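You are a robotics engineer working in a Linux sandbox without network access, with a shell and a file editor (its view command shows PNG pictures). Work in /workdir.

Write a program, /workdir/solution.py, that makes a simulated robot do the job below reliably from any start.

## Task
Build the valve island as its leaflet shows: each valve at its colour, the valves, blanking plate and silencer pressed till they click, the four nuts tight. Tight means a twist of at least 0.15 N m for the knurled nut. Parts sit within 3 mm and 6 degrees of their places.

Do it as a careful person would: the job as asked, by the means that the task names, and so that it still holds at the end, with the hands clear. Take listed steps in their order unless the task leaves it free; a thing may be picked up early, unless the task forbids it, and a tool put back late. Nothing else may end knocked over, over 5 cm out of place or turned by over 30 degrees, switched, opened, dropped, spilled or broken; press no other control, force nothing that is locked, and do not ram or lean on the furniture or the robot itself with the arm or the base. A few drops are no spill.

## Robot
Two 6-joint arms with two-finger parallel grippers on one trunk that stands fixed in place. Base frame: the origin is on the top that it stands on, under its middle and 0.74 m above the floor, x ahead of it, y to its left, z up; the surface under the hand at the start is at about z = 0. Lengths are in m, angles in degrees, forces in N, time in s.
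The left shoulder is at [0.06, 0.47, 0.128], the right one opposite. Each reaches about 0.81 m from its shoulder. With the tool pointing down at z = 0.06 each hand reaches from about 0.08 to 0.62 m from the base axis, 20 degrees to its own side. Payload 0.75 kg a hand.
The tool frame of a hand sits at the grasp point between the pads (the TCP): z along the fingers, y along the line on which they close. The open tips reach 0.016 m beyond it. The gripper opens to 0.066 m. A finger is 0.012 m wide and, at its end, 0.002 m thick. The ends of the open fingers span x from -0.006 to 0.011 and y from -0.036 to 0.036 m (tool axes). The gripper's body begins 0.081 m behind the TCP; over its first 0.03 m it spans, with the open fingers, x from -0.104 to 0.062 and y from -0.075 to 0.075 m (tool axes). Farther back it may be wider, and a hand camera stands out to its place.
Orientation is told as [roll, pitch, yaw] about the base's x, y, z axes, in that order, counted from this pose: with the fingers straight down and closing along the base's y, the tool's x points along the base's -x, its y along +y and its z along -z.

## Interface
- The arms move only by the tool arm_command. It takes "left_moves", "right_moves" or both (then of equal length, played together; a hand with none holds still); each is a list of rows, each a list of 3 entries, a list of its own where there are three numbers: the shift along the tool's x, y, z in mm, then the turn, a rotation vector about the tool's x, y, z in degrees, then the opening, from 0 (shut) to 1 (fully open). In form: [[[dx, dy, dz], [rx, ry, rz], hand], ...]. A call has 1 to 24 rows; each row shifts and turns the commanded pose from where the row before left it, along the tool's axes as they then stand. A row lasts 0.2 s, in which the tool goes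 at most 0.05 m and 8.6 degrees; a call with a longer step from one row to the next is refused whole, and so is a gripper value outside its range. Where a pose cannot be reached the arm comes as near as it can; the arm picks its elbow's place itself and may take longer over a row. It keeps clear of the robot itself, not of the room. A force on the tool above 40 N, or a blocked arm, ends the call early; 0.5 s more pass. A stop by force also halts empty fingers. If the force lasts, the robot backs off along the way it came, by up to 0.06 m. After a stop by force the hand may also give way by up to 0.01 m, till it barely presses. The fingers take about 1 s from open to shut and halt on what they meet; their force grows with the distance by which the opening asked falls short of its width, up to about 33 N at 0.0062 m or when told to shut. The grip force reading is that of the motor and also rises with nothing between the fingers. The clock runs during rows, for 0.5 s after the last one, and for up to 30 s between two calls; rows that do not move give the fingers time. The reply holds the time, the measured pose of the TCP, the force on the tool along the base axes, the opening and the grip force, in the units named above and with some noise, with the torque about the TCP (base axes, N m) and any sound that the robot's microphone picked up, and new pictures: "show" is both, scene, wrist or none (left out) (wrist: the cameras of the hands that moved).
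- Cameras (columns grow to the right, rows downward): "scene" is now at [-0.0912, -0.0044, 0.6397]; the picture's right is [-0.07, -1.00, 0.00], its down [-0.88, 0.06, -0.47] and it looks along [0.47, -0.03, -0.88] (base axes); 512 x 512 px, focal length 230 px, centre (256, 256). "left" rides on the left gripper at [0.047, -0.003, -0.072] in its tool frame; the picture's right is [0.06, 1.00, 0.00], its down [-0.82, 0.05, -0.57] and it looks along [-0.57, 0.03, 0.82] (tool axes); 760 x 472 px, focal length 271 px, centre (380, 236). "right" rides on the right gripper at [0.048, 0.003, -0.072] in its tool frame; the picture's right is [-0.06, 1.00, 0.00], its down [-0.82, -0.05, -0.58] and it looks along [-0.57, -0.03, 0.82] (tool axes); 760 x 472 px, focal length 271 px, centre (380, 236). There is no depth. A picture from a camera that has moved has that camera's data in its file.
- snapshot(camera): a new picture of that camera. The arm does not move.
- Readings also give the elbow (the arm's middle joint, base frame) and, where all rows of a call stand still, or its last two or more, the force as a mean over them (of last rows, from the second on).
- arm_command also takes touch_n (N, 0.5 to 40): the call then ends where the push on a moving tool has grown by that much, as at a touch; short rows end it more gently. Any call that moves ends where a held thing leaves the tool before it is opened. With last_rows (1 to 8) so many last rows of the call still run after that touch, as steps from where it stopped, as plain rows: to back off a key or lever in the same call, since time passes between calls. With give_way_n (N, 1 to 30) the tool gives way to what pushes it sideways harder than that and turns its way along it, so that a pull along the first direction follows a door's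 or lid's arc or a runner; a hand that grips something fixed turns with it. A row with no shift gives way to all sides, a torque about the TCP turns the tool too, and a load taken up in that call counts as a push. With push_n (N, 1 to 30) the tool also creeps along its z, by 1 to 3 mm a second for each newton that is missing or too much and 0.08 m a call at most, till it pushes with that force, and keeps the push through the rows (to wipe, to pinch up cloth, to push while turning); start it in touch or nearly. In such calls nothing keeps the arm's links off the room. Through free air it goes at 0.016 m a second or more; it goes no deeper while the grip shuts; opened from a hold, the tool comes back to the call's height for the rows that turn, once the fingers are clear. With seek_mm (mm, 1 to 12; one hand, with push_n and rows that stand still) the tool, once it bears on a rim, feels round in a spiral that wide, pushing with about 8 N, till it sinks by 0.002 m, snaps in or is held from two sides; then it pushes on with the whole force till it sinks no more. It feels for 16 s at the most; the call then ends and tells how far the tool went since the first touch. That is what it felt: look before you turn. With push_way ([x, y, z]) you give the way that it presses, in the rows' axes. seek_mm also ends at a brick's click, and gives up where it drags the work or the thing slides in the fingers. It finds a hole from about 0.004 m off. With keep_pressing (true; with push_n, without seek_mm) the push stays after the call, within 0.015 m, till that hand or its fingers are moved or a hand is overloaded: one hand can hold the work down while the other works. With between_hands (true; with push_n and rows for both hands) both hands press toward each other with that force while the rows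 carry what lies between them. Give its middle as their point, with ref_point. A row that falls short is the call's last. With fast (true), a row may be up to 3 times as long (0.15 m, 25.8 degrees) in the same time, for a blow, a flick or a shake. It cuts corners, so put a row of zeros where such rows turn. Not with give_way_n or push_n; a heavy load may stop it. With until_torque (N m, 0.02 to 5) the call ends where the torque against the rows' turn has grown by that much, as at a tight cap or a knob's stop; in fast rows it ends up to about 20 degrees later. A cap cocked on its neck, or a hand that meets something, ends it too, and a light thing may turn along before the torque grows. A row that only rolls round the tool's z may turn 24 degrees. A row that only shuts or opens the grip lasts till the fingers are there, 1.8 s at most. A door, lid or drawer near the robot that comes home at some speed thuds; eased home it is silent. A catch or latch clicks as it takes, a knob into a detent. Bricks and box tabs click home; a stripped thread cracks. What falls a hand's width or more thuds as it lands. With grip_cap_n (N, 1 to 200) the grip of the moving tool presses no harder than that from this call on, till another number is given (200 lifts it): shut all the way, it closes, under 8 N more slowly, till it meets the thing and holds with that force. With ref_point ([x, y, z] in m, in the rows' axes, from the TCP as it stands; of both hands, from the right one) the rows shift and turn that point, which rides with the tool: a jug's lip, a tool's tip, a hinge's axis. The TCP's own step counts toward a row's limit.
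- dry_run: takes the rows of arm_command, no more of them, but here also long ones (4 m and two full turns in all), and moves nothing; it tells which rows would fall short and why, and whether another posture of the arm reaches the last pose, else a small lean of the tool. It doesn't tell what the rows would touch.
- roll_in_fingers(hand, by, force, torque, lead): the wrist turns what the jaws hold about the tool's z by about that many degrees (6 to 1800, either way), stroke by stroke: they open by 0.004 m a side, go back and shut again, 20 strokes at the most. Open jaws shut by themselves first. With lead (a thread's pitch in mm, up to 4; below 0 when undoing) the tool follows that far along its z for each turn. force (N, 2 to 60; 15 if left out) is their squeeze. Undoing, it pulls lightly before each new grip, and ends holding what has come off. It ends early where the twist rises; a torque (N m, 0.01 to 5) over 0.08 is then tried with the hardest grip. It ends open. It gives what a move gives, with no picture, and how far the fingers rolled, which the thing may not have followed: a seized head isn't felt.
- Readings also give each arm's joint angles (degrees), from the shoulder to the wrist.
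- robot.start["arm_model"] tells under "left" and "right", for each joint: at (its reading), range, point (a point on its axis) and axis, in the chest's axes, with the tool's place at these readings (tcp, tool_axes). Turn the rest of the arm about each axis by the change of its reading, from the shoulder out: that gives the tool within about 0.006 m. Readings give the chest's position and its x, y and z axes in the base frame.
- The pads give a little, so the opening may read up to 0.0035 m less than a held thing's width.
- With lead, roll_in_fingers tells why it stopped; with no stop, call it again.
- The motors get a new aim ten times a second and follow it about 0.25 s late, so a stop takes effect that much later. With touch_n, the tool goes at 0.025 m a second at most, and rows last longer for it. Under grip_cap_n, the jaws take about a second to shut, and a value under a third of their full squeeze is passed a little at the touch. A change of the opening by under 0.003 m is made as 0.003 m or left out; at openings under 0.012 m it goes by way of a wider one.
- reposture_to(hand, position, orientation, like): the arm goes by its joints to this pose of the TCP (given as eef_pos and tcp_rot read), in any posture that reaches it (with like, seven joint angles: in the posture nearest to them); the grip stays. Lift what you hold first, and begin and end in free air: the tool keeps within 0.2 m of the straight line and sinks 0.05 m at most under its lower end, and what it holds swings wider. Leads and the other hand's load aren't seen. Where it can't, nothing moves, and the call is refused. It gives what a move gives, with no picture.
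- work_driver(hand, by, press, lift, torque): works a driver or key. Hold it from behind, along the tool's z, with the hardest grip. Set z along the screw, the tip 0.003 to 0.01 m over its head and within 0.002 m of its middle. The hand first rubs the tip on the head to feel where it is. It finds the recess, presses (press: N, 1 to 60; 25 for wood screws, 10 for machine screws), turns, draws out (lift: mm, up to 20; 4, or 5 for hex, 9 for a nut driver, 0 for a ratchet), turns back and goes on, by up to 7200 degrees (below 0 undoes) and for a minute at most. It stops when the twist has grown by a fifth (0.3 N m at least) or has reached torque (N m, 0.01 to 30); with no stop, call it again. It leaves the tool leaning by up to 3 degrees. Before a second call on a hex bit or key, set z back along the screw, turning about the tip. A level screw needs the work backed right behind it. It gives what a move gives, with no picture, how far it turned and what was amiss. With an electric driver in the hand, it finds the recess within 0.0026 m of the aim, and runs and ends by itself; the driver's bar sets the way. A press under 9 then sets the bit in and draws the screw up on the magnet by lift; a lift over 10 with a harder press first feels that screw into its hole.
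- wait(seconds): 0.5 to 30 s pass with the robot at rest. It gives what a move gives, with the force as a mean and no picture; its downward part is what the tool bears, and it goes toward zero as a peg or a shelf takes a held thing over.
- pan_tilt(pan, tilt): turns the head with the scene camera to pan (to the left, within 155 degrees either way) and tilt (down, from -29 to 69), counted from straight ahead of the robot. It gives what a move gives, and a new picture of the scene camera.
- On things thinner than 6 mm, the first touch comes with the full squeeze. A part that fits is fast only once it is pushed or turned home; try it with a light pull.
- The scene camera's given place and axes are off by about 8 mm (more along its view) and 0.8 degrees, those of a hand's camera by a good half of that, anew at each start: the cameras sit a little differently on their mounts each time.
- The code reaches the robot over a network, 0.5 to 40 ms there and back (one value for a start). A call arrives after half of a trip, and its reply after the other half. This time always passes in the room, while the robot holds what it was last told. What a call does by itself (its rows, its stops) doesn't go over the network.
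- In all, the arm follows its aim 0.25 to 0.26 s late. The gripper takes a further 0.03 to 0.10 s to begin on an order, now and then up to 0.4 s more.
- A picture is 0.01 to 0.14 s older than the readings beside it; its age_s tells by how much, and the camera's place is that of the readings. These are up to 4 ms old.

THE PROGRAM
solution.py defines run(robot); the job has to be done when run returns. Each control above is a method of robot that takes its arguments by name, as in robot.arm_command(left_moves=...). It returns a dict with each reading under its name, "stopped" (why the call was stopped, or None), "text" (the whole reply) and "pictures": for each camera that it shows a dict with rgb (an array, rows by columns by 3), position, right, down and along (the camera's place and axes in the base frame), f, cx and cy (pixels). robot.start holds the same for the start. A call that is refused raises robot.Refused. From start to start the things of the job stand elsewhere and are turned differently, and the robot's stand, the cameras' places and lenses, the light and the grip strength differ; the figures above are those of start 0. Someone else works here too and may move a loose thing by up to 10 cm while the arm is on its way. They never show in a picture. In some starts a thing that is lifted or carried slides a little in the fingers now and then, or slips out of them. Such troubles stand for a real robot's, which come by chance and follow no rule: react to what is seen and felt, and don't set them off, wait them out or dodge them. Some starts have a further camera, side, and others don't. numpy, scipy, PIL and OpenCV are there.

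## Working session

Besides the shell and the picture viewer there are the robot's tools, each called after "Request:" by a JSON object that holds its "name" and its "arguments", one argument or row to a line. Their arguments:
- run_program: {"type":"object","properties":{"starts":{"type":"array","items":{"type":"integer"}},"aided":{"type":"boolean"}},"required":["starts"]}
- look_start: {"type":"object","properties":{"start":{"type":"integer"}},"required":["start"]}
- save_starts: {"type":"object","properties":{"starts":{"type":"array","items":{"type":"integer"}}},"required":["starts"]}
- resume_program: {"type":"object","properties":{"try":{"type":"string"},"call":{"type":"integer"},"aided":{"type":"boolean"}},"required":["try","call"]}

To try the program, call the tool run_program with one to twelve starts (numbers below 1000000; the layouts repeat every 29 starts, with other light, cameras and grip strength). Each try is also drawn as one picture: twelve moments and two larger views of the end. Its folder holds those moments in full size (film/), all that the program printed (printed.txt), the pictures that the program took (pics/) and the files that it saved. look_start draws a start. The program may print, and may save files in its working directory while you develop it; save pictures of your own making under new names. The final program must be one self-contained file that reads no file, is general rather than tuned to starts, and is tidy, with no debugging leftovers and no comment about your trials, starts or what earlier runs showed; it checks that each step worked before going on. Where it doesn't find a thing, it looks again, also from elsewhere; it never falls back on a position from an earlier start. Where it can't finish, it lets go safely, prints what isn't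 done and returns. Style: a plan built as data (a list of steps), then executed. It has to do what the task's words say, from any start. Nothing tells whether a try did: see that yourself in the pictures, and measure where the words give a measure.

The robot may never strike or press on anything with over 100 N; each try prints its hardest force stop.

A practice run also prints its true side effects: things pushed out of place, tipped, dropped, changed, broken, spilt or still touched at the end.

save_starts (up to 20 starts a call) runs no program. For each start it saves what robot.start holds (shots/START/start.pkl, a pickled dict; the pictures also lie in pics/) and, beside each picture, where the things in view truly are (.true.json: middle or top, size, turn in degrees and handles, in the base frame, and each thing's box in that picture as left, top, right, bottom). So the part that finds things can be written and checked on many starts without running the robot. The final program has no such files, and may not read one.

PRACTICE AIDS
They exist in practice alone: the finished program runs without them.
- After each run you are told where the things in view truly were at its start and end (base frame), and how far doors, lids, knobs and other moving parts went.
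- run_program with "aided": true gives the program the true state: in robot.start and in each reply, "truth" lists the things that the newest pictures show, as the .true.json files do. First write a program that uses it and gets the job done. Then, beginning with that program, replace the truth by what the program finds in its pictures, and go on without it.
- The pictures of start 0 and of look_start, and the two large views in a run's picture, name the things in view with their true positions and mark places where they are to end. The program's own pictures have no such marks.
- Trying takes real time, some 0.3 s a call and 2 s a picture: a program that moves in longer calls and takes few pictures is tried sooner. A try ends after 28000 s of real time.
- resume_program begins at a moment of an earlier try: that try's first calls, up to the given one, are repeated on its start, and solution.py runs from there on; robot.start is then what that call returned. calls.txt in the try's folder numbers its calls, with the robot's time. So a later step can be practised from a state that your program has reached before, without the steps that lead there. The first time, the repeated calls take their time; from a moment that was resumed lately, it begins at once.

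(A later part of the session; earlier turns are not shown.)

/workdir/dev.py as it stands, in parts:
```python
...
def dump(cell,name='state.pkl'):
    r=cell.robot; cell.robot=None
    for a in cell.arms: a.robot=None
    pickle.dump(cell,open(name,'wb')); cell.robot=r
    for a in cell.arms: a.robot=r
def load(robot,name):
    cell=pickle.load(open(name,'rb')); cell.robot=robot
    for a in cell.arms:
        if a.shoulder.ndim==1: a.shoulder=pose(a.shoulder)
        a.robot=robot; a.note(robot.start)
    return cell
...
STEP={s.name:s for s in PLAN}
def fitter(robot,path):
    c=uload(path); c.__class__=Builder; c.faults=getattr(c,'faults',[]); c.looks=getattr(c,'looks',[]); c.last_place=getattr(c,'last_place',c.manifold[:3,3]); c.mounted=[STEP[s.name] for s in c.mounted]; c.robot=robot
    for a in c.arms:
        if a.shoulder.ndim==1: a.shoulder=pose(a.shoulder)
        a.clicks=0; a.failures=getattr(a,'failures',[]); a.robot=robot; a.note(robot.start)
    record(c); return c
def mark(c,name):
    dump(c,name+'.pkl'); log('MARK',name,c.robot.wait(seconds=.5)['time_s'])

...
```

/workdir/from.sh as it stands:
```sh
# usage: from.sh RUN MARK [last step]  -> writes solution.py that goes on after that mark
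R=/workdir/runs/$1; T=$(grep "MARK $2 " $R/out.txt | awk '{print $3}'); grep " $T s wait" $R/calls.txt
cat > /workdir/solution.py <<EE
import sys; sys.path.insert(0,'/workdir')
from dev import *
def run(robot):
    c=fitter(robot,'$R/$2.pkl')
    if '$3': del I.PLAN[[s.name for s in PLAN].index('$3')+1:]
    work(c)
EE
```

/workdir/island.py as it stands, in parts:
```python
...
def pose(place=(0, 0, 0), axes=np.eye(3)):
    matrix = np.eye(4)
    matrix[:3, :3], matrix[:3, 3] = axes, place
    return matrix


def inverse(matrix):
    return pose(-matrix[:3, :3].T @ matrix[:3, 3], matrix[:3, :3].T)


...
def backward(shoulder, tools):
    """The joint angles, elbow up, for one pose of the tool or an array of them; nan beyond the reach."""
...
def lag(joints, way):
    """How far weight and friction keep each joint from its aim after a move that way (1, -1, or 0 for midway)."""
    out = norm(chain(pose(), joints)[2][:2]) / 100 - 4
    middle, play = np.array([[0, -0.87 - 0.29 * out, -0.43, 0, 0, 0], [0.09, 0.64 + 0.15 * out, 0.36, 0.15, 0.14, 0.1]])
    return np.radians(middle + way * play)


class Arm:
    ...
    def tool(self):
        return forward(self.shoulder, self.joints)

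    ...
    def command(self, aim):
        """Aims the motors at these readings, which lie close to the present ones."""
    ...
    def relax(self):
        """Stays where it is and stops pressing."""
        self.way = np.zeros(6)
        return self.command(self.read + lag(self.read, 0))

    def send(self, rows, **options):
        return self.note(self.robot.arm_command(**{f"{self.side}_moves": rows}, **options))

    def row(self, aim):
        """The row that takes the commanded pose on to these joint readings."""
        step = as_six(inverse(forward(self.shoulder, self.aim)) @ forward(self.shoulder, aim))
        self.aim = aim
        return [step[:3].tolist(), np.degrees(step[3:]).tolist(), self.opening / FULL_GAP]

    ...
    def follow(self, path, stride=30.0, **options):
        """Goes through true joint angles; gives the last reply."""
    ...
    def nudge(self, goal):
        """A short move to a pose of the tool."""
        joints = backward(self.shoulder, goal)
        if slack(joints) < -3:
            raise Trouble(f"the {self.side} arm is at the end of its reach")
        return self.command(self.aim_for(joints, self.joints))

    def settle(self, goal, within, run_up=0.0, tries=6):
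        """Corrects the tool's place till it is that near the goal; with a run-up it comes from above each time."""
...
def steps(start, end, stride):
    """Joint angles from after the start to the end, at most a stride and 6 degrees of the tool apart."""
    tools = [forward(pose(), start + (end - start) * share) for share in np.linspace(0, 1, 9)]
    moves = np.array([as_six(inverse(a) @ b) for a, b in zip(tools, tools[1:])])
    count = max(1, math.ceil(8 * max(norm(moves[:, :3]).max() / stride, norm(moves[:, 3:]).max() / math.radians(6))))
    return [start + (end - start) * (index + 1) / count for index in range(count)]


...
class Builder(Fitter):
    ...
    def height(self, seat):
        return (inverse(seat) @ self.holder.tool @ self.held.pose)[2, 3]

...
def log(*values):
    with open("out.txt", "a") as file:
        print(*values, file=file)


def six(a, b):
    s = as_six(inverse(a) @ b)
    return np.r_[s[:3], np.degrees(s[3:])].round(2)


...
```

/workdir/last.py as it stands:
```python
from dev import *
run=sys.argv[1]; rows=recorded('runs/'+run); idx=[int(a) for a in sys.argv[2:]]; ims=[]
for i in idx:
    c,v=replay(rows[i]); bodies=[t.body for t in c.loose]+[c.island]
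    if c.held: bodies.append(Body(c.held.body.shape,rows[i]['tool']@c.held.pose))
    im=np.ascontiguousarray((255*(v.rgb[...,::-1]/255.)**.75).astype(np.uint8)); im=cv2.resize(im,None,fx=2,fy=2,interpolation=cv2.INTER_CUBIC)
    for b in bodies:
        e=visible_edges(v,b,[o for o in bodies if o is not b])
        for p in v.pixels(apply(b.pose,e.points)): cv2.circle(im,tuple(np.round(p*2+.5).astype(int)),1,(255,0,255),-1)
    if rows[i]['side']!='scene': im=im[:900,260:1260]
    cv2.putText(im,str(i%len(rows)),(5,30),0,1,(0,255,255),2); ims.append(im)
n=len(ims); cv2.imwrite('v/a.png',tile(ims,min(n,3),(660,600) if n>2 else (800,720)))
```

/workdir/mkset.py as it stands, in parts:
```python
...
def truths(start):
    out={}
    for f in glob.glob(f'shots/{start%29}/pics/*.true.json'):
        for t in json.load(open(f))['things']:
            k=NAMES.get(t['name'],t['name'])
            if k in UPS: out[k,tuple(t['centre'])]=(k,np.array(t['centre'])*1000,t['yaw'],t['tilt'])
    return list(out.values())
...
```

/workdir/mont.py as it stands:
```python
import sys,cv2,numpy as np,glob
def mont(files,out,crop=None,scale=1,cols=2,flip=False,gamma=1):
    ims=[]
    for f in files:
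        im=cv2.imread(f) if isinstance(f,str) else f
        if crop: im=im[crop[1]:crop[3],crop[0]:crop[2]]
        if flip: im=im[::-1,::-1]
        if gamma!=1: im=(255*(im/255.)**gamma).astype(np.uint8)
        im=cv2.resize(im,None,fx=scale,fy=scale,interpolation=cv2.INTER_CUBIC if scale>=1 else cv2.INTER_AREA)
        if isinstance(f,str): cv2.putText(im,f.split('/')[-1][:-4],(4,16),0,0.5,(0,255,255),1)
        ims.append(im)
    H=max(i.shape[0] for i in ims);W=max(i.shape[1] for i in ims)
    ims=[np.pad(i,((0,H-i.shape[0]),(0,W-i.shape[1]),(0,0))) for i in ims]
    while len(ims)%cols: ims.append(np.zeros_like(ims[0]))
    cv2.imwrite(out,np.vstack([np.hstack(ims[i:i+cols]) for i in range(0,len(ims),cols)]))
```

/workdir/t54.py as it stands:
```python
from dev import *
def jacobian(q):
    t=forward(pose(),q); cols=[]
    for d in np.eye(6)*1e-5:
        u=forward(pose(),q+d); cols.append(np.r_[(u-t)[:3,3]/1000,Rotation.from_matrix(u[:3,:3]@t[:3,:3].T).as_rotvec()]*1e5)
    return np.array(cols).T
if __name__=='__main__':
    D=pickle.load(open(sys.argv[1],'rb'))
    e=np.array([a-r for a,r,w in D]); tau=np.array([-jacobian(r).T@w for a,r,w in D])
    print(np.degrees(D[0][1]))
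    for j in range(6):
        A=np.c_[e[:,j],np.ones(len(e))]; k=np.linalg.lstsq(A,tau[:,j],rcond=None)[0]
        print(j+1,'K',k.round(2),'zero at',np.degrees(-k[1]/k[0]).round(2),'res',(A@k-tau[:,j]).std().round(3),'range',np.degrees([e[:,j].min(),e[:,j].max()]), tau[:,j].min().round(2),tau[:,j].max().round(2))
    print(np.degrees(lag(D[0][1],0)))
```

```bash
cd /workdir && sh from.sh 042_start6 lined && cat > solution.py <<'E'
import sys; sys.path.insert(0,'/workdir')
from dev import *
from t54 import jacobian
def run(robot):
    c=fitter(robot,'/workdir/runs/042_start6/lined.pkl'); step=STEP['green valve']; arm=c.holder
    seat=pickle.load(open('/workdir/runs/042_start6/seat.pkl','rb'))
    D=[]
    def rec(r): D.append((arm.aim.copy(),arm.read.copy(),np.r_[r[arm.side+'_ft_force'],r[arm.side+'_moment']])); return r
    for k in range(4):
        goal=seat@pose([-.3,-1,12])@inverse(c.held.pose)
        arm.nudge(pose(Z*6)@goal); arm.settle(goal,.4,run_up=6)
        q0,a0,t0=arm.joints,arm.aim,arm.tool
        for d in (4,8,12,14): r=rec(arm.command(a0+backward(arm.shoulder,pose(-Z*d)@t0)-q0)); log('dip',six(seat,arm.tool@c.held.pose),r[arm.side+'_ft_force'])
        if c.height(seat)<3: break
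    mark(c,'in')
    K=np.array([43,265,227,10,37,10.])
    q0=arm.read; J=jacobian(arm.joints)
    for F in [(0,0,-5),(0,0,-10),(3,0,-10),(-3,0,-10),(0,4,-10),(0,-4,-10),(0,0,-15),(0,0,-20),(0,0,-25),(0,0,-30),(0,0,-35),(0,0,-40),(0,0,-45)]:
        tau=J[:3].T@F
        aim=q0+tau/K+lag(q0,0)
        arm.follow([]) ; r=arm.send([arm.row(a) for a in steps(arm.aim,aim,8)]+[arm.row(aim)]*3); rec(r)
        log('press',F,six(seat,arm.tool@c.held.pose),r[arm.side+'_ft_force'],r[arm.side+'_moment'],np.degrees(arm.read-q0),arm.clicks,r['stopped'])
        if r['stopped']: break
    arm.relax()
    pickle.dump(D,open('D.pkl','wb'))
    print(''.join(l for l in open('out.txt') if l.startswith(('dip','press'))))
E
```

```text
160 285.0 s wait
```

Request:
{"name": "resume_program", "arguments": {
  "try": "042_start6",
  "call": 160
}}

```text
start 6: the program ran to its end; ended at 358 s after 80 calls; force stops 1, the hardest at 40 N; side effects: vi valve green is still touched; picture: runs/043_start6/film.png
truly, at the start (base frame, m): valve manifold middle [0.374, 0.029, 0.025], turned -96.0 degrees; solenoid coil middle [0.211, -0.034, 0.014], turned -95.0 degrees; solenoid coil middle [0.131, -0.158, 0.014], turned -66.0 degrees; solenoid coil middle [0.158, -0.3, 0.014], turned 180.0 degrees; solenoid coil middle [0.464, -0.312, 0.014], turned -156.0 degrees; red valve middle [0.289, 0.348, 0.036], turned -90.0 degrees; knurled nut middle [0.514, 0.213, 0.007], turned -92.0 degrees; green valve middle [0.197, 0.083, 0.015], turned -78.0 degrees; knurled nut middle [0.233, 0.291, 0.007], turned -4.0 degrees; yellow valve middle [0.242, 0.438, 0.015], turned 2.0 degrees; knurled nut middle [0.452, 0.413, 0.007], turned -75.0 degrees; blue valve middle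 [0.137, 0.294, 0.015], turned -65.0 degrees; knurled nut middle [0.421, 0.517, 0.007], turned 134.0 degrees; silencer middle [0.23, -0.334, 0.009], turned -84.0 degrees; blanking plate middle [0.209, -0.199, 0.01], turned -132.0 degrees; silencer holder middle [0.38, -0.305, 0.009], turned -90.0 degrees
truly, at the end (base frame, m): valve manifold middle [0.374, 0.029, 0.025], turned -96.0 degrees; solenoid coil middle [0.211, -0.034, 0.014], turned -95.0 degrees; solenoid coil middle [0.131, -0.158, 0.014], turned -66.0 degrees; solenoid coil middle [0.158, -0.3, 0.014], turned 180.0 degrees; solenoid coil middle [0.464, -0.312, 0.014], turned -156.0 degrees; red valve middle [0.387, 0.134, 0.07], turned -96.0 degrees; green valve middle [0.383, 0.086, 0.07], turned -95.0 degrees; knurled nut middle [0.233, 0.291, 0.007], turned -4.0 degrees; yellow valve middle [0.242, 0.438, 0.015], turned 2.0 degrees; knurled nut middle [0.452, 0.413, 0.007], turned -75.0 degrees; blue valve middle [0.137, 0.294, 0.015], turned -65.0 degrees; knurled nut middle [0.421, 0.517, 0.007], turned 134.0 degrees; silencer middle [0.23, -0.334, 0.009], turned -84.0 degrees; blanking plate middle [0.209, -0.199, 0.01], turned -132.0 degrees; valve island leaflet middle [0.586, -0.039, 0.133], turned -82.0 degrees; silencer holder middle [0.38, -0.305, 0.009], turned -90.0 degrees
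87  6.8   0.49 -0.54 -0.06] [2.4, -3.8, 2.5]
dip [-0.18 -1.33  7.92 -0.1   0.05 -0.06] [-0.1, -0.7, 2.9]
dip [ 0.17 -0.85  4.8  -0.11 -0.04 -0.21] [-0.2, -1.6, 4.9]
dip [ 0.33 -0.36  4.12  0.09 -0.14 -0.25] [1.8, -3.7, 11.3]
dip [ 0.24 -0.21  4.05  0.19 -0.15 -0.15] [0.0, -2.1, 14.4]
dip [-0.82 -1.04  9.73  0.   -0.14 -0.01] [3.1, -4.0, -3.3]
dip [-0.68 -0.78  9.95  0.11 -0.24  0.17] [2.7, -4.9, 0.3]
dip [ 0.06 -0.84  8.78  0.3  -0.34  0.02] [1.9, -3.3, 3.0]
dip [ 0.27 -0.9   7.39  0.4  -0.45 -0.02] [1.9, -2.7, 2.6]
press (0, 0, -5) [-0.8  -1.47  5.64 -0.2  -0.83  0.29] [-2.9, 6.6, -1.9] [-0.26, -0.36, -0.08] [ 0.36 -0.02  0.27 -0.8  -0.21  0.3 ] 0 None
press (0, 0, -10) [-0.4  -1.28  4.8  -0.79 -1.13  0.64] [1.3, 3.0, 3.4] [-0.09, -0.35, -0.13] [ 0.63  0.24 -0.1  -1.55  0.03  0.55] 0 None
press (3, 0, -10) [-0.57 -0.71  4.6  -0.01 -0.34 -0.09] [1.4, -8.8, 6.8] [-0.03, 0.31, -0.02] [ 0.21  0.32 -0.03 -0.33 -0.01  0.41] 0 None
press (-3, 0, -10) [-0.45 -1.73  4.39 -1.68 -1.72  0.84] [9.8, 0.1, 3.2] [-0.02, -0.7, -0.36] [ 1.09  0.3  -0.26 -2.83  0.17  1.33] 0 None
press (0, 4, -10) [-0.6  -1.42  4.76 -0.2  -0.45  0.19] [8.4, -13.6, 3.7] [-0.64, -0.23, -0.18] [ 0.23  0.27 -0.03 -0.54  0.11  0.25] 0 None
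press (0, -4, -10) [-0.28 -1.74  4.39 -1.18 -1.62  0.83] [2.4, 7.5, 6.5] [0.34, -0.3, -0.21] [ 0.87  0.16  0.06 -2.25 -0.2   0.81] 0 None
press (0, 0, -15) [-0.35 -1.54  4.36 -1.38 -1.63  1.04] [2.6, 0.4, 8.8] [-0.3, -0.3, -0.13] [ 0.95  0.28 -0.17 -2.42  0.04  0.79] 0 None
press (0, 0, -20) [-0.44 -1.56  4.31 -1.58 -1.73  1.03] [4.2, 0.1, 12.5] [-0.14, -0.72, -0.33] [ 1.06  0.3  -0.22 -2.7   0.1   1.03] 0 None
press (0, 0, -25) [-0.38 -1.68  3.99 -2.07 -2.22  1.23] [13.3, -9.4, 20.8] [0.34, -0.45, -0.36] [ 1.37  0.28 -0.21 -3.5  -0.    1.41] 0 None
press (0, 0, -30) [-0.29 -1.88  3.58 -2.55 -2.73  1.54] [12.7, -6.2, 23.8] [0.16, -0.66, -0.4] [ 1.66  0.27 -0.17 -4.29 -0.11  1.67] 0 None
press (0, 0, -35) [-0.14 -2.26  3.28 -3.02 -3.15  1.98] [11.3, -4.5, 28.1] [0.02, -0.81, -0.54] [ 1.89  0.29 -0.21 -4.98 -0.08  1.72] 0 None
press (0, 0, -40) [ 0.8  -6.89 -3.12 -4.72 -3.4   2.2 ] [16.8, -11.3, 29.5] [0.54, -0.46, -0.49] [ 2.09  0.92 -0.17 -6.63  0.14  2.37] 1 None
press (0, 0, -45) [  1.04 -11.69  -7.6   -5.9   -3.66   2.49] [-1.0, 0.8, -0.9] [0.14, -0.07, 0.05] [ 2.14  1.1   0.32 -7.8   0.07  2.58] 1 stopped in row 5 (left hand): the force on the tool passed its limit at 40 N (the readings are from after the stop); the commanded pose is now the measured one
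```

```bash
cd /workdir && grep -E "^dip" runs/043_start6/out.txt | cut -c1-100; python t54.py runs/043_start6/D.pkl; python - <<'E'
import sys; sys.path.insert(0,'/workdir')
from t54 import *
D=pickle.load(open('runs/043_start6/D.pkl','rb'))
for a,r,w in D[-15:]: print(np.degrees(a-r), -jacobian(r).T@w)
E
```

```text
dip [ 0.05 -1.12  7.78 -0.3   0.06 -0.15] [-0.6, -1.1, 3.4]
dip [ 0.06 -1.26  5.06 -0.31 -0.04 -0.2 ] [0.0, -1.4, 6.7]
dip [ 0.42 -0.5   4.31 -0.01 -0.14 -0.24] [1.7, -1.7, 10.3]
dip [ 0.69 -0.34  4.02  0.09 -0.24 -0.27] [-0.5, -0.7, 13.0]
dip [-0.33 -0.58 11.08  0.21 -0.14 -0.  ] [6.8, -10.1, -0.7]
dip [ 0.03 -0.64  9.58  0.3  -0.34  0.03] [5.2, -7.1, 0.6]
dip [ 0.2  -0.72  7.48  0.4  -0.54 -0.05] [3.0, -4.3, 1.7]
dip [ 0.35 -0.87  6.8   0.49 -0.54 -0.06] [2.4, -3.8, 2.5]
dip [-0.18 -1.33  7.92 -0.1   0.05 -0.06] [-0.1, -0.7, 2.9]
dip [ 0.17 -0.85  4.8  -0.11 -0.04 -0.21] [-0.2, -1.6, 4.9]
dip [ 0.33 -0.36  4.12  0.09 -0.14 -0.25] [1.8, -3.7, 11.3]
dip [ 0.24 -0.21  4.05  0.19 -0.15 -0.15] [0.0, -2.1, 14.4]
dip [-0.82 -1.04  9.73  0.   -0.14 -0.01] [3.1, -4.0, -3.3]
dip [-0.68 -0.78  9.95  0.11 -0.24  0.17] [2.7, -4.9, 0.3]
dip [ 0.06 -0.84  8.78  0.3  -0.34  0.02] [1.9, -3.3, 3.0]
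dip [ 0.27 -0.9   7.39  0.4  -0.45 -0.02] [1.9, -2.7, 2.6]
[-53.51  25.6   84.76  10.09  61.4  126.46]
1 K [65.78  0.14] zero at -0.12 res 0.559 range [-2.63  1.47] -3.37 2.3
2 K [174.84   3.9 ] zero at -1.28 res 2.927 range [-1.48  2.7 ] -1.14 15.64
3 K [165.47   2.2 ] zero at -0.76 res 2.797 range [-0.46  2.94] -2.3 14.87
4 K [46.36 -0.21] zero at 0.26 res 0.361 range [-2.52  0.69] -2.35 0.66
5 K [61.86  0.82] zero at -0.76 res 1.115 range [-0.63  2.1 ] -1.05 4.48
6 K [11.47  0.01] zero at -0.07 res 0.135 range [-2.58 -0.03] -0.59 0.04
[ 0.   -1.06 -0.43  0.    0.    0.  ]
[ 0.16 -0.9  -0.04  0.2  -0.63 -0.1 ] [0.28 1.36 1.74 0.   0.51 0.  ]
[ 0.19 -0.77 -0.14  0.18 -0.51 -0.09] [ 0.14  1.15  1.5  -0.05  0.42 -0.04]
[-0.36 -0.49 -0.3  -0.27  0.45 -0.3 ] [-0.93 -0.91 -2.3  -0.3  -1.05 -0.04]
[-0.63 -0.22  0.47 -0.59  0.45 -0.55] [-1.32  1.87  0.85 -0.81  0.02 -0.12]
[ 1.33 -0.31  0.27  0.69  0.06 -0.41] [ 2.3   3.66  4.35  0.66  1.69 -0.  ]
[-2.63 -0.25  0.76 -1.82  0.75 -1.33] [-3.37  2.36  3.22 -2.1   1.61 -0.39]
[ 1.47 -0.21  0.65  0.35  1.45 -0.25] [ 1.34  3.4   6.63  0.08  3.95 -0.05]
[-2.56 -0.17  0.06 -1.85 -0.39 -0.81] [-3.09  2.86  0.56 -1.71 -0.87 -0.29]
[-0.95  0.29  0.93 -0.8   0.69 -0.79] [-0.98  4.84  3.54 -0.71  0.91 -0.08]
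[-1.06  0.81  1.39 -1.59  0.87 -1.03] [-1.29  6.87  5.19 -1.45  1.38 -0.33]
[-1.37  1.36  1.77 -1.86  1.21 -1.41] [-1.66 11.19 11.22 -2.    3.67 -0.44]
[-1.66  1.91  2.13 -2.14  1.56 -1.67] [-2.42 12.79 11.56 -2.29  3.47 -0.46]
[-1.89  2.43  2.57 -2.52  1.77 -1.72] [-2.29 14.99 12.45 -2.35  3.39 -0.59]
[-2.09  2.34  2.94 -1.94  1.79 -2.37] [-2.3  15.64 14.87 -2.29  4.48 -0.59]
[-2.14  2.7   2.84 -1.85  2.1  -2.58] [ 0.08 -0.59 -0.73 -0.05 -0.34  0.03]
```

```bash
cd /workdir && sh show.sh 039_start1 "STEP yellow nut" 90 | grep -v identify | cut -c1-250 | head -60; echo; sh show.sh 039_start3 "STEP yellow valve" 30 | grep -v identify | cut -c1-220; sh show.sh 039_start7 "STEP silencer" 16 | grep -v identify | cut -c1-220
```

```text
#206 STEP yellow nut
move nut [70 -225 7] right 0.0 23 lean 0 None
#209 near 0.83 [0 0.1 0.2 -0.1 0 0.3]
#210 gripped 0.92 86 [1.5 0.3 0.1 -0.2 0 0]
#211 held 0.98 102 [0 0.1 0.1 0.1 0 0] island 0.47 244 [0.1 3.3 -1 3.4 -0.2 0.3]
TROUBLE yellow nut the manifold is no longer where it was
move nut [86 -305 7] right 0.0 23 lean 0 None
#216 near 0.84 [-0.2 0.3 -0.2 0 0 0.4]
#217 gripped 0.68 62 [-0.2 0.1 -0.6 -0.1 0.1 0]
#218 held 0.88 92 [0.1 0.1 -0.2 0.2 0.1 0] island 0.73 509 [0.1 -2.2 0.2 -0.1 0 0.5] rel [0 3.2 16 0.5 0.2 -0.2]
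#219 held 0.88 92 [0 0 0 0 0 0] island 0.72 438 [-0.2 -0.2 0 -0.1 0.1 -0.1] rel [0.3 -0.1 -0.1 0.1 -0.1 0]
 lowered [-0.4 -0.6 -1.2 0 -0.3 -0.1]
 strokes 0.82/-0.03 1.68/0.03 2.54/-0.0 3.4/0.01 4.25/-0.02 5.11/-0.0
 ! 1886.1 | stopped in row 8 (right hand): the force on the tool passed its limit at 40 N ([156.9, -232.0, 110.0], [-4.8, -3.2, -2.2], 31.6)
TROUBLE yellow nut the fingers don't hold the nut as they should
move nut [275 -149 7] right 0.0 23 lean 0 None
#223 near 0.88 [0.1 0.2 -0.1 -0.1 0 0]
#224 gripped 0.83 75 [-0.1 -0.2 0.1 -0.1 0 0]
#225 held 0.96 98 [0 0 0.1 -0.2 0 0] island 0.49 280 [-0.2 4.7 -0.7 2.9 0.2 -0.2]
TROUBLE yellow nut the manifold is no longer where it was
#226 TROUBLE yellow nut no nut is in sight and in reach
#227 TROUBLE yellow nut no nut is in sight and in reach
#228 TROUBLE yellow nut no nut is in sight and in reach
#229 MARK yellow_nut 1997.1
STEP blue nut
move nut [69 -284 7] right 0.0 23 lean 0 None
#232 near 0.88 [-0.2 -0.4 -0.2 0 0 0.7]
#233 gripped 0.66 61 [-0.1 0.2 -0.6 -0.2 0 0]
#234 held 0.89 98 [0 0.1 -0.2 0.3 0 0] island 0.72 464 [-0.1 0.5 -0.1 0 0 0] rel [0.2 0.8 17.8 0.3 0.1 -0.2]
#235 held 0.87 96 [0 0 0 0 0 0] island 0.69 415 [-0.2 0 -0.2 0.1 0.1 0] rel [-0.1 -0.1 0.3 -0.2 0.1 0]
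 lowered [-0.4 -0.8 1.3 -0.3 -0.1 0.1]
 strokes 0.79/-0.01 1.65/-0.01 2.51/0.01 3.37/0.03 4.23/0.01 5.09/-0.02 5.5/0.02 5.54/0.05 5.57/0.04 5.61/0.07 5.65/0.01 5.69/0.06 5.73/0.0 5.77/0.02 5.81/-0.03 5.85/0.09 5.88/0.03 5.93/0.0 5.96/0.0 6.0/0.01 6.04/0.01 6.08/0.05 6.12/0.04 6.16/0.02 6.
TROUBLE blue nut the nut turns without getting tight
move nut [78 -194 7] right 0.7 23 lean 0 None
#239 near 0.81 [-0.1 -0.4 -0.3 0 -0.1 0.7]
#240 gripped 0.74 71 [-1 0 -0.7 0 0 0]
#241 held 0.88 99 [0 0.1 -0.2 0.1 0 0] island 0.73 488 [0.1 0.4 -0.4 0.3 0 -0.1] rel [0 -3 18.6 -0.4 0.1 0.2]
#242 held 0.87 98 [0 0 -0.1 0.1 0 0] island 0.68 426 [0.3 -0.3 -0.5 0.2 0 0.1] rel [-0.4 -0.1 0.7 0.4 0 -0.1]
 lowered [-0.2 -0.5 2.7 -0.3 -0.8 -0.1]
 strokes 0.8/-0.03 1.68/-0.04 2.55/-0.03 3.43/0.04 4.3/0.04 5.18/-0.02 5.5/0.09 5.54/0.03 5.57/0.09 5.61/0.04 5.65/0.06 5.69/0.01 5.73/0.08 5.77/0.07 5.81/0.04 5.85/0.07 5.89/0.05 5.93/-0.0 5.96/0.01 6.0/0.07 6.04/0.02 6.08/0.0 6.12/0.03 6.16/-0.02 6
TROUBLE blue nut the nut turns without getting tight
move nut [69 -223 7] right 0.0 23 lean 0 None
#246 near 0.84 [-0.1 0.3 -0.1 0 -0.1 0]
#247 gripped 0.67 62 [-0.4 -0.2 -0.8 0.1 -0.1 0]
#248 held 0.93 104 [0 0.1 0.2 -0.2 0 0] island 0.47 250 [-0.3 4.9 -0.7 2.9 0.2 -0.1]
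TROUBLE blue nut the manifold is no longer where it was
move nut [68 -203 7] right 0.0 23 lean 0 None
#252 near 0.83 [0.3 0.2 -0.1 -0.1 0.1 0]
#253 gripped 0.62 57 [0.2 0.2 -0.7 0.2 0 0]
#254 held 0.88 98 [0 0.1 0.2 0.1 0 0] island 0.47 251 [-0.4 4.7 -0.8 2.9 0.4 -0.1]
TROUBLE blue nut the manifold is no longer where it was
move nut [79 -201 7] right 1.5 23 lean 0 None
#258 near 0.77 [0.2 0 -0.1 0 0 0.1]
#259 gripped 0.64 60 [1 0.3 -0.7 0.2 -0.1 0]
#260 held 0.88 97 [0 0.1 0.2 0.2 0.1 0] island 0.45 239 [-0.1 5 -1 3 0.3 -0.1]
TROUBLE blue nut the manifold is no longer where it was
move nut [68 -203 7] right 0.0 23 lean 0 None
#264 near 0.88 [0.2 0.2 -0.1 0 -0.1 0]
#265 gripped 0.63 58 [0.2 0.2 -0.6 0.2 -0.1 0]
#266 held 0.91 96 [0 0.1 0.1 0 0 0] island 0.49 263 [-0.3 4.5 -0.9 2.9 0.2 0]

#43 STEP yellow valve
move yellow valve [181 363 15] left 24.9 60 lean 1 [273 98 15]
#46 near 0.76 [0.1 0.1 -0.4 0 -0.2 0]
#47 gripped 0.71 236 [0.2 0 0.4 0.2 -0.1 -0.2]
#48 held 0.83 342 [0 0 0 -0.1 -0.2 0]
move yellow valve [245 75 15] right 19.9 9 lean 60 None
#50 near 0.7 [0.4 0.3 1.8 -0.4 0.1 0]
#51 gripped 0.7 30 [-0.1 -5.5 -4.3 -5.5 -0.1 0.2]
#52 slid? 0.71 0.71 [-1.8 0.1 0.7 0.1 1.4 -0.5] held 0.71 60 [0.1 -0.1 0.4 0 -0.1 -0.1] island 0.75 163 [-0.1 -1.3 0.6 -0.4 -0.1 -0.2] rel [2.7 2.6 16.2 0.3 -0.3 0.3]
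#53 slid? 0.75 0.4 [-21 0.8 -6.1 0.2 24.9 2.3] held 0.75 64 [0 0 0.1 0 0 -0.1] island 0.7 146 [0 0.1 0.6 -0.1 -0.1 0.1] rel [-0.3 0.5 0.3 -0.3 0.1 -0.2]
 lowered [-2.4 -2.2 4.6 -1.1 0.3 -0.6]
 lowered [-3.6 -5.2 1.8 -1.7 0.8 -0.6]
 pressed [-24.9 -6 -9.9 -4 3.5 -1.9]
#54 island 0.69 286 [0 0.2 0.3 -0.2 0 0]
 sits 0.29 7 [0.3 -1.1 0.1 -0.1 0.3 -0.1]
TROUBLE yellow valve the part doesn't sit in its place
#74 STEP silencer
move silencer [330 -410 9] right 12.5 18 lean 45 None
#77 near 0.68 [-0.1 -0.1 0 0 0 0]
#78 gripped 0.73 72 [1.8 -0.1 0.1 0 0 0]
#79 slid? 0.76 0.8 [0 0.8 0.6 -0.8 0 0] held 0.76 90 [0 -0.5 -0.2 -0.1 0 0] island 0.77 221 [-0.2 0.8 0.2 0.4 0.2 -0.2] rel [-0.5 1.8 18.5 0.1 -0.4 -0.1]
#80 slid? 0.76 0.76 [-0.1 -0.1 0 -0.1 0.1 0] held 0.76 91 [-0.1 -0.1 0 -0.1 0.1 0] island 0.73 203 [0.2 -0.4 -0.3 0.3 0.3 -0.1] rel [-0.8 0.8 1.1 0.4 -0.1 -0.3]
#81 slid? 0.78 0.79 [-0.1 0 0 0.1 0.1 0] held 0.78 93 [0 0 0 0.1 0.1 0] island 0.76 201 [0 0 -0.4 0.2 0.4 0] rel [-0.3 -0.3 0.3 0.3 0.2 0.1]
 lowered [-0.3 -0.8 1.9 0.3 0.4 0]
 ! 623.8 | heard: snap ([334.6, -247.9, 78.7], [2.9, -2.6, 32.0], 15.4)
 pressed [-0.3 0.6 -0.1 1.1 1 -0.3]
#82 island 0.74 339 [-0.3 0 0.6 0.1 0.3 0.1]
 sits 0.3 27 [0.2 0 0.1 0 -0.1 0]
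TROUBLE silencer the part doesn't sit in its place
```

```bash
cd /workdir && python last.py 039_start1 218 219 233 235 242 248; grep -n "lowered" -B3 -A3 runs/039_start1/out.txt | tail -24 | cut -c1-250
```

```text
--
784-   island 0.72 438 [-0.16 -0.18 -0.03 -0.15  0.08 -0.09]
785-   rel [ 0.31 -0.05 -0.05  0.08 -0.13 -0.03]
786-   push time_s: 1818.5 ([175.2, -228.7, 114.2], [1.6, 2.2, 10.9], 21.1)
787:   lowered [-0.36 -0.61 -1.23  0.02 -0.29 -0.08]
788-   stroke 0.82 -0.03 [ 0.5  1.2 19.1] 21.1
789-   stroke 1.68 0.03 [ 0.7  0.3 18.7] 21.1
790-   stroke 2.54 -0.0 [ 0.8 -0.  17.2] 21.1
--
838-   island 0.69 415 [-0.17  0.01 -0.21  0.1   0.09  0.  ]
839-   rel [-0.14 -0.06  0.35 -0.17  0.07 -0.02]
840-   push time_s: 2027.3 ([155.2, -185.2, 116.9], [0.2, 3.2, 5.8], 21.5)
841:   lowered [-0.38 -0.76  1.27 -0.32 -0.11  0.06]
842-   stroke 0.79 -0.01 [ 0.5  0.5 20.7] 21.5
843-   stroke 1.65 -0.01 [ 0.1  0.2 21. ] 21.5
844-   stroke 2.51 0.01 [ 0.5  0.6 20.7] 21.8
--
974-   island 0.68 426 [ 0.34 -0.33 -0.53  0.2  -0.02  0.09]
975-   rel [-0.39 -0.1   0.66  0.39  0.   -0.14]
976-   push time_s: 2320.1 ([155.1, -185.2, 118.7], [-0.2, 2.1, 5.4], 21.8)
977:   lowered [-0.19 -0.49  2.7  -0.26 -0.76 -0.08]
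978-   stroke 0.8 -0.03 [ 0.5  0.5 20.8] 21.8
979-   stroke 1.68 -0.04 [ 0.4 -0.2 21.8] 21.5
980-   stroke 2.55 -0.03 [ 0.4 -0.1 22. ] 21.8
```

View /workdir/v/a.png

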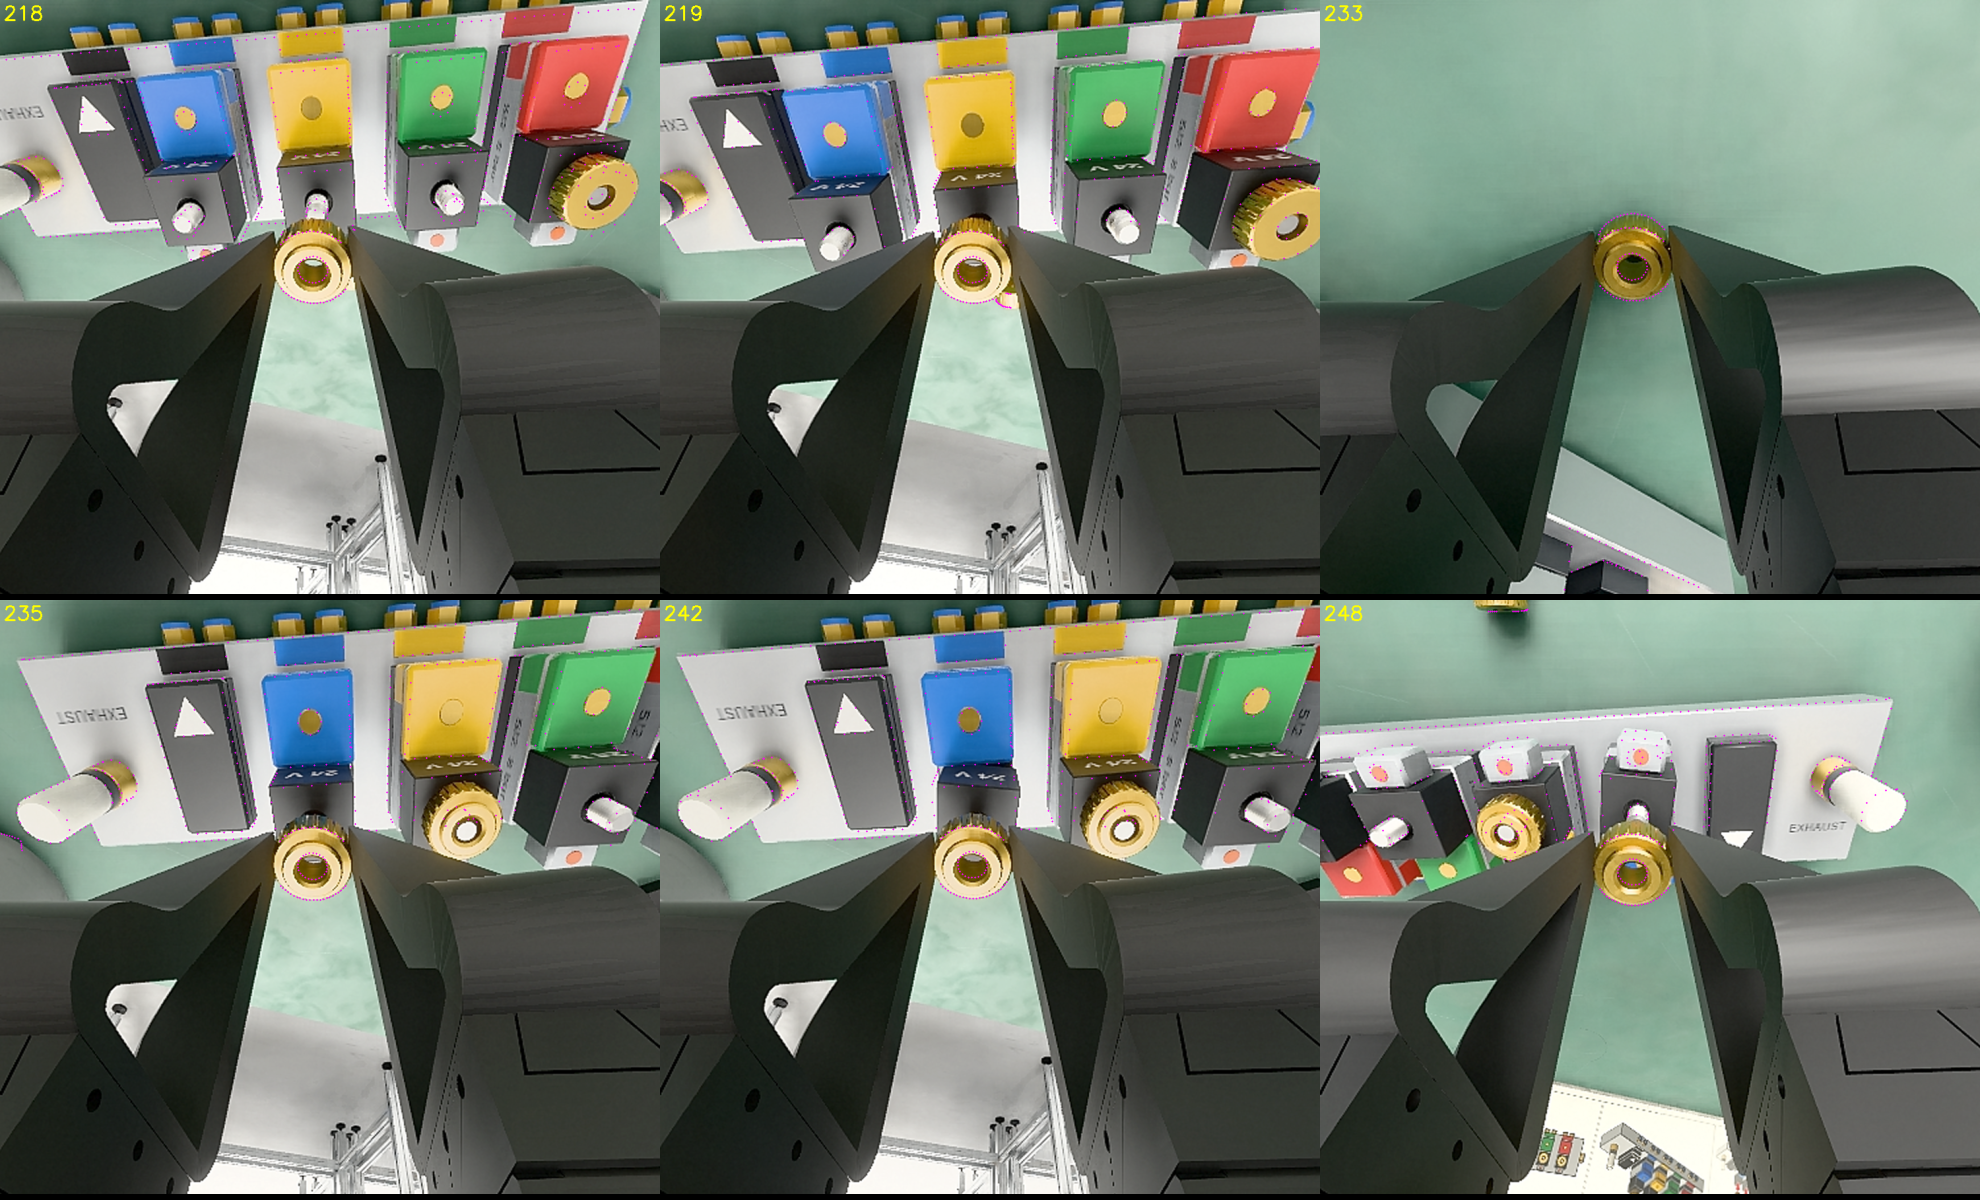

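```bash
cd /workdir && python - <<'E'
import sys; sys.path.insert(0,'/workdir')
from mkset import *
from collections import Counter
print(Counter((k if k not in VALVES else 'valve',round(t/10)*10) for s in range(29) for k,p,y,t in truths(s)))
E
sh show.sh 039_start1 "STEP red nut" 75 | grep -E "move|identify.*nut|TROUBLE|near|gripped|STEP" | cut -c1-150; python last.py 039_start1 $(grep -B1 -E "^   near" runs/039_start1/out.txt | grep "#view" | awk '$2>160 && $2<212 {print $2}' | head -6)
```

```text
Counter({('coil', 0): 116, ('nut', 0): 114, ('valve', 90): 91, ('silencer', 90): 29, ('blanking plate', 0): 29, ('valve', 0): 25, ('holder', 0): 8})
#132 STEP red nut
#133 identify [174 134 0] nut [172 136 7] [1 7] 0.94
move nut [172 136 7] left 2.3 23 lean 0 [170 75 0]
#135 near 0.91 [0 -0.1 -0.1 -0.1 0.1 0]
#136 gripped 0.83 76 [0.1 0 -0.1 -0.2 0 0]
move nut [169 75 7] right 0.0 23 lean 0 None
#139 near 0.94 [0.2 0 0.1 -0.1 0 0]
#140 gripped 0.84 76 [-0.7 -0.7 -0.1 -0.2 0 0]
STEP green nut
#144 identify [320 146 0] nut [320 149 7] [1 7] 0.97
move nut [320 149 7] left 2.3 23 lean 0 [295 50 0]
#146 near 0.89 [0.2 -0.1 -0.1 0 0 0]
#147 gripped 0.85 77 [0 0 -0.1 -0.2 0 0]
move nut [297 49 7] right 0.0 23 lean 0 None
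#150 near 0.85 [-0.4 0 0 -0.1 0 0]
#151 gripped 0.88 83 [-1.1 -0.7 -0.1 -0.1 0 0]
TROUBLE green nut the manifold is no longer where it was
#155 identify [428 116 0] nut [430 120 7] [1 7] 0.98
move nut [430 120 7] left 2.5 23 lean 0 [345 25 0]
#157 near 0.9 [-0.1 -0.1 -0.1 0 0.1 0]
#158 gripped 0.83 77 [0.1 0.1 0 -0.2 0.1 0]
move nut [344 25 7] right 0.0 23 lean 0 None
#161 near 0.94 [0.2 0.2 -0.1 0 -0.1 0]
#162 gripped 0.85 78 [0.9 -0.3 -0.1 -0.1 -0.1 0]
TROUBLE green nut the manifold is no longer where it was
#165 identify [70 -294 0] nut [69 -295 7] [1 6.6] 0.85
 identify [112 -272 0] nut [107 -273 11] [1 6.5] 0.9
move nut [69 -295 7] right 0.0 23 lean 0 None
#167 near 0.84 [0.2 0.4 -0.1 -0.1 0 0]
#168 gripped 0.65 60 [1 0 -0.8 0.2 -0.1 0]
TROUBLE green nut the manifold is no longer where it was
#172 identify [292 -202 0] nut [295 -204 7] [1 6.8] 0.89
move nut [295 -204 7] right 0.0 23 lean 0 None
#174 near 0.77 [-0.2 0.3 -0.2 0 0 4.2]
#175 gripped 0.57 52 [0.5 0.2 -0.7 0.2 0 0]
TROUBLE green nut the manifold is no longer where it was
#178 identify [446 408 0] nut [447 413 7] [1 7] 0.96
move nut [447 413 7] left 4.3 23 lean 0 [295 50 0]
#180 near 0.9 [-0.4 0 0 -0.1 0 0]
#181 gripped 0.91 84 [-0.5 0.1 -0.1 -0.1 0.1 0]
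move nut [296 50 7] right 0.0 23 lean 0 None
#184 near 0.93 [0.2 0.2 0.1 -0.1 -0.1 0]
#185 gripped 0.86 81 [0.1 -1.1 -0.1 -0.1 0 0]
TROUBLE green nut the manifold is no longer where it was
#197 identify [78 -286 0] nut [57 -273 11] [1 7.5] 0.84
move nut [57 -273 11] right 13.3 23 lean 45 [70 -275 0]
#199 near 0.76 [0.2 0 -0.2 0.1 -2.1 0]
#200 gripped 0.75 65 [-0.8 0.2 0.8 0 0.2 0]
move nut [69 -275 7] right 0.0 23 lean 0 None
```

View /workdir/v/a.png

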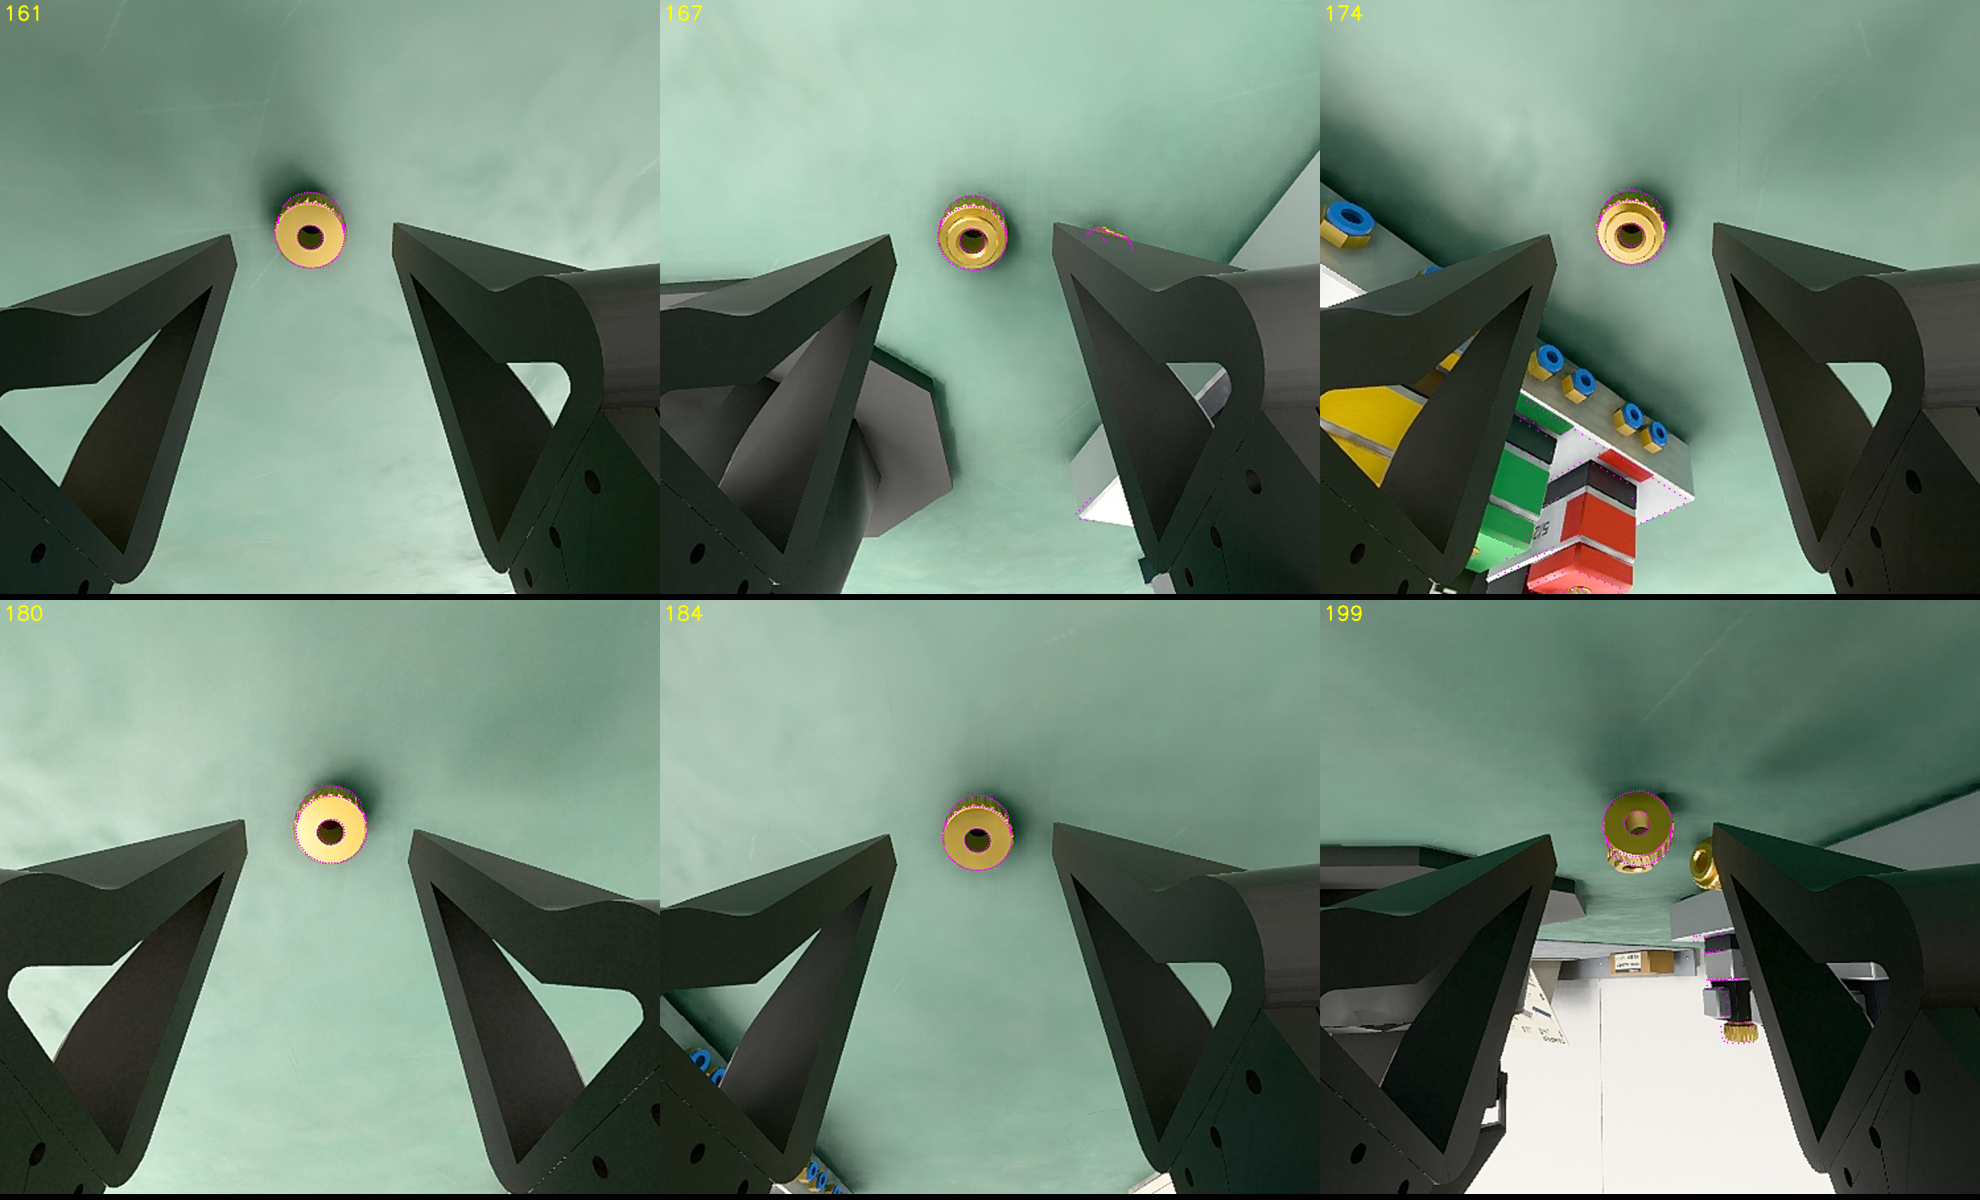

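```bash
cd /workdir && grep -A4 "TROUBLE green nut the manifold" runs/039_start1/out.txt | cut -c1-200 | head -24; grep -A3 "TROUBLE yellow nut the manifold" runs/039_start4/out.txt | cut -c1-200 | head -12; T=$(grep -A2 "TROUBLE green nut the manifold" runs/039_start1/out.txt | grep -o "time_s: [0-9.]*" | head -1 | cut -d' ' -f2); grep -B8 -A6 " $T s" runs/039_start1/calls.txt | cut -c1-200
```

```text
TROUBLE green nut the manifold is no longer where it was
   push time_s: 1216.8 ([94.2, -274.5, 35.9], [-0.1, 0.2, 5.4], 21.8)
#view 154 scene
#view 155 left
   identify [428. 116.   0.] nut [430. 120.   7.] [1.   7.03] 0.98
--
TROUBLE green nut the manifold is no longer where it was
   push time_s: 1314.9 ([93.2, -274.4, 38.7], [-0.2, 2.8, 1.5], 21.5)
#view 164 scene
#view 165 right
   identify [  70. -294.    0.] nut [  69. -295.    7.] [1.   6.63] 0.85
--
TROUBLE green nut the manifold is no longer where it was
   push time_s: 1377.6 ([294.8, -200.8, 30.8], [2.3, 2.0, 5.4], 21.5)
#view 171 scene
#view 172 right
   identify [ 292. -202.    0.] nut [ 295. -204.    7.] [1.   6.81] 0.89
--
TROUBLE green nut the manifold is no longer where it was
   push time_s: 1442.2 ([94.0, -274.7, 42.3], [1.6, 1.6, 13.3], 21.1)
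#view 177 scene
#view 178 left
   identify [446. 408.   0.] nut [447. 413.   7.] [1.   6.98] 0.96
--
TROUBLE yellow nut the manifold is no longer where it was
   push time_s: 1430.4 ([219.3, -152.7, 28.5], [0.7, 1.0, 4.1], 21.8)
#view 169 scene
#view 170 right
--
TROUBLE yellow nut the manifold is no longer where it was
   push time_s: 1480.4 ([220.3, -150.4, 28.8], [1.5, -0.6, 3.9], 21.4)
#view 175 scene
#view 176 right
--
TROUBLE yellow nut the manifold is no longer where it was
   push time_s: 1606.9 ([219.0, -151.6, 29.4], [-0.3, 0.7, 5.5], 21.8)
692 1204.2 s arm_command
693 1205.0 s reposture_to
694 1205.0 s snapshot
695 1206.4 s reposture_to
696 1207.1 s reposture_to
697 1208.2 s arm_command
698 1210.0 s arm_command
699 1214.3 s arm_command
700 1216.8 s arm_command
701 1217.6 s reposture_to
702 1219.3 s arm_command
703 1221.7 s arm_command
704 1223.0 s arm_command
705 1225.5 s arm_command
706 1230.9 s arm_command
```

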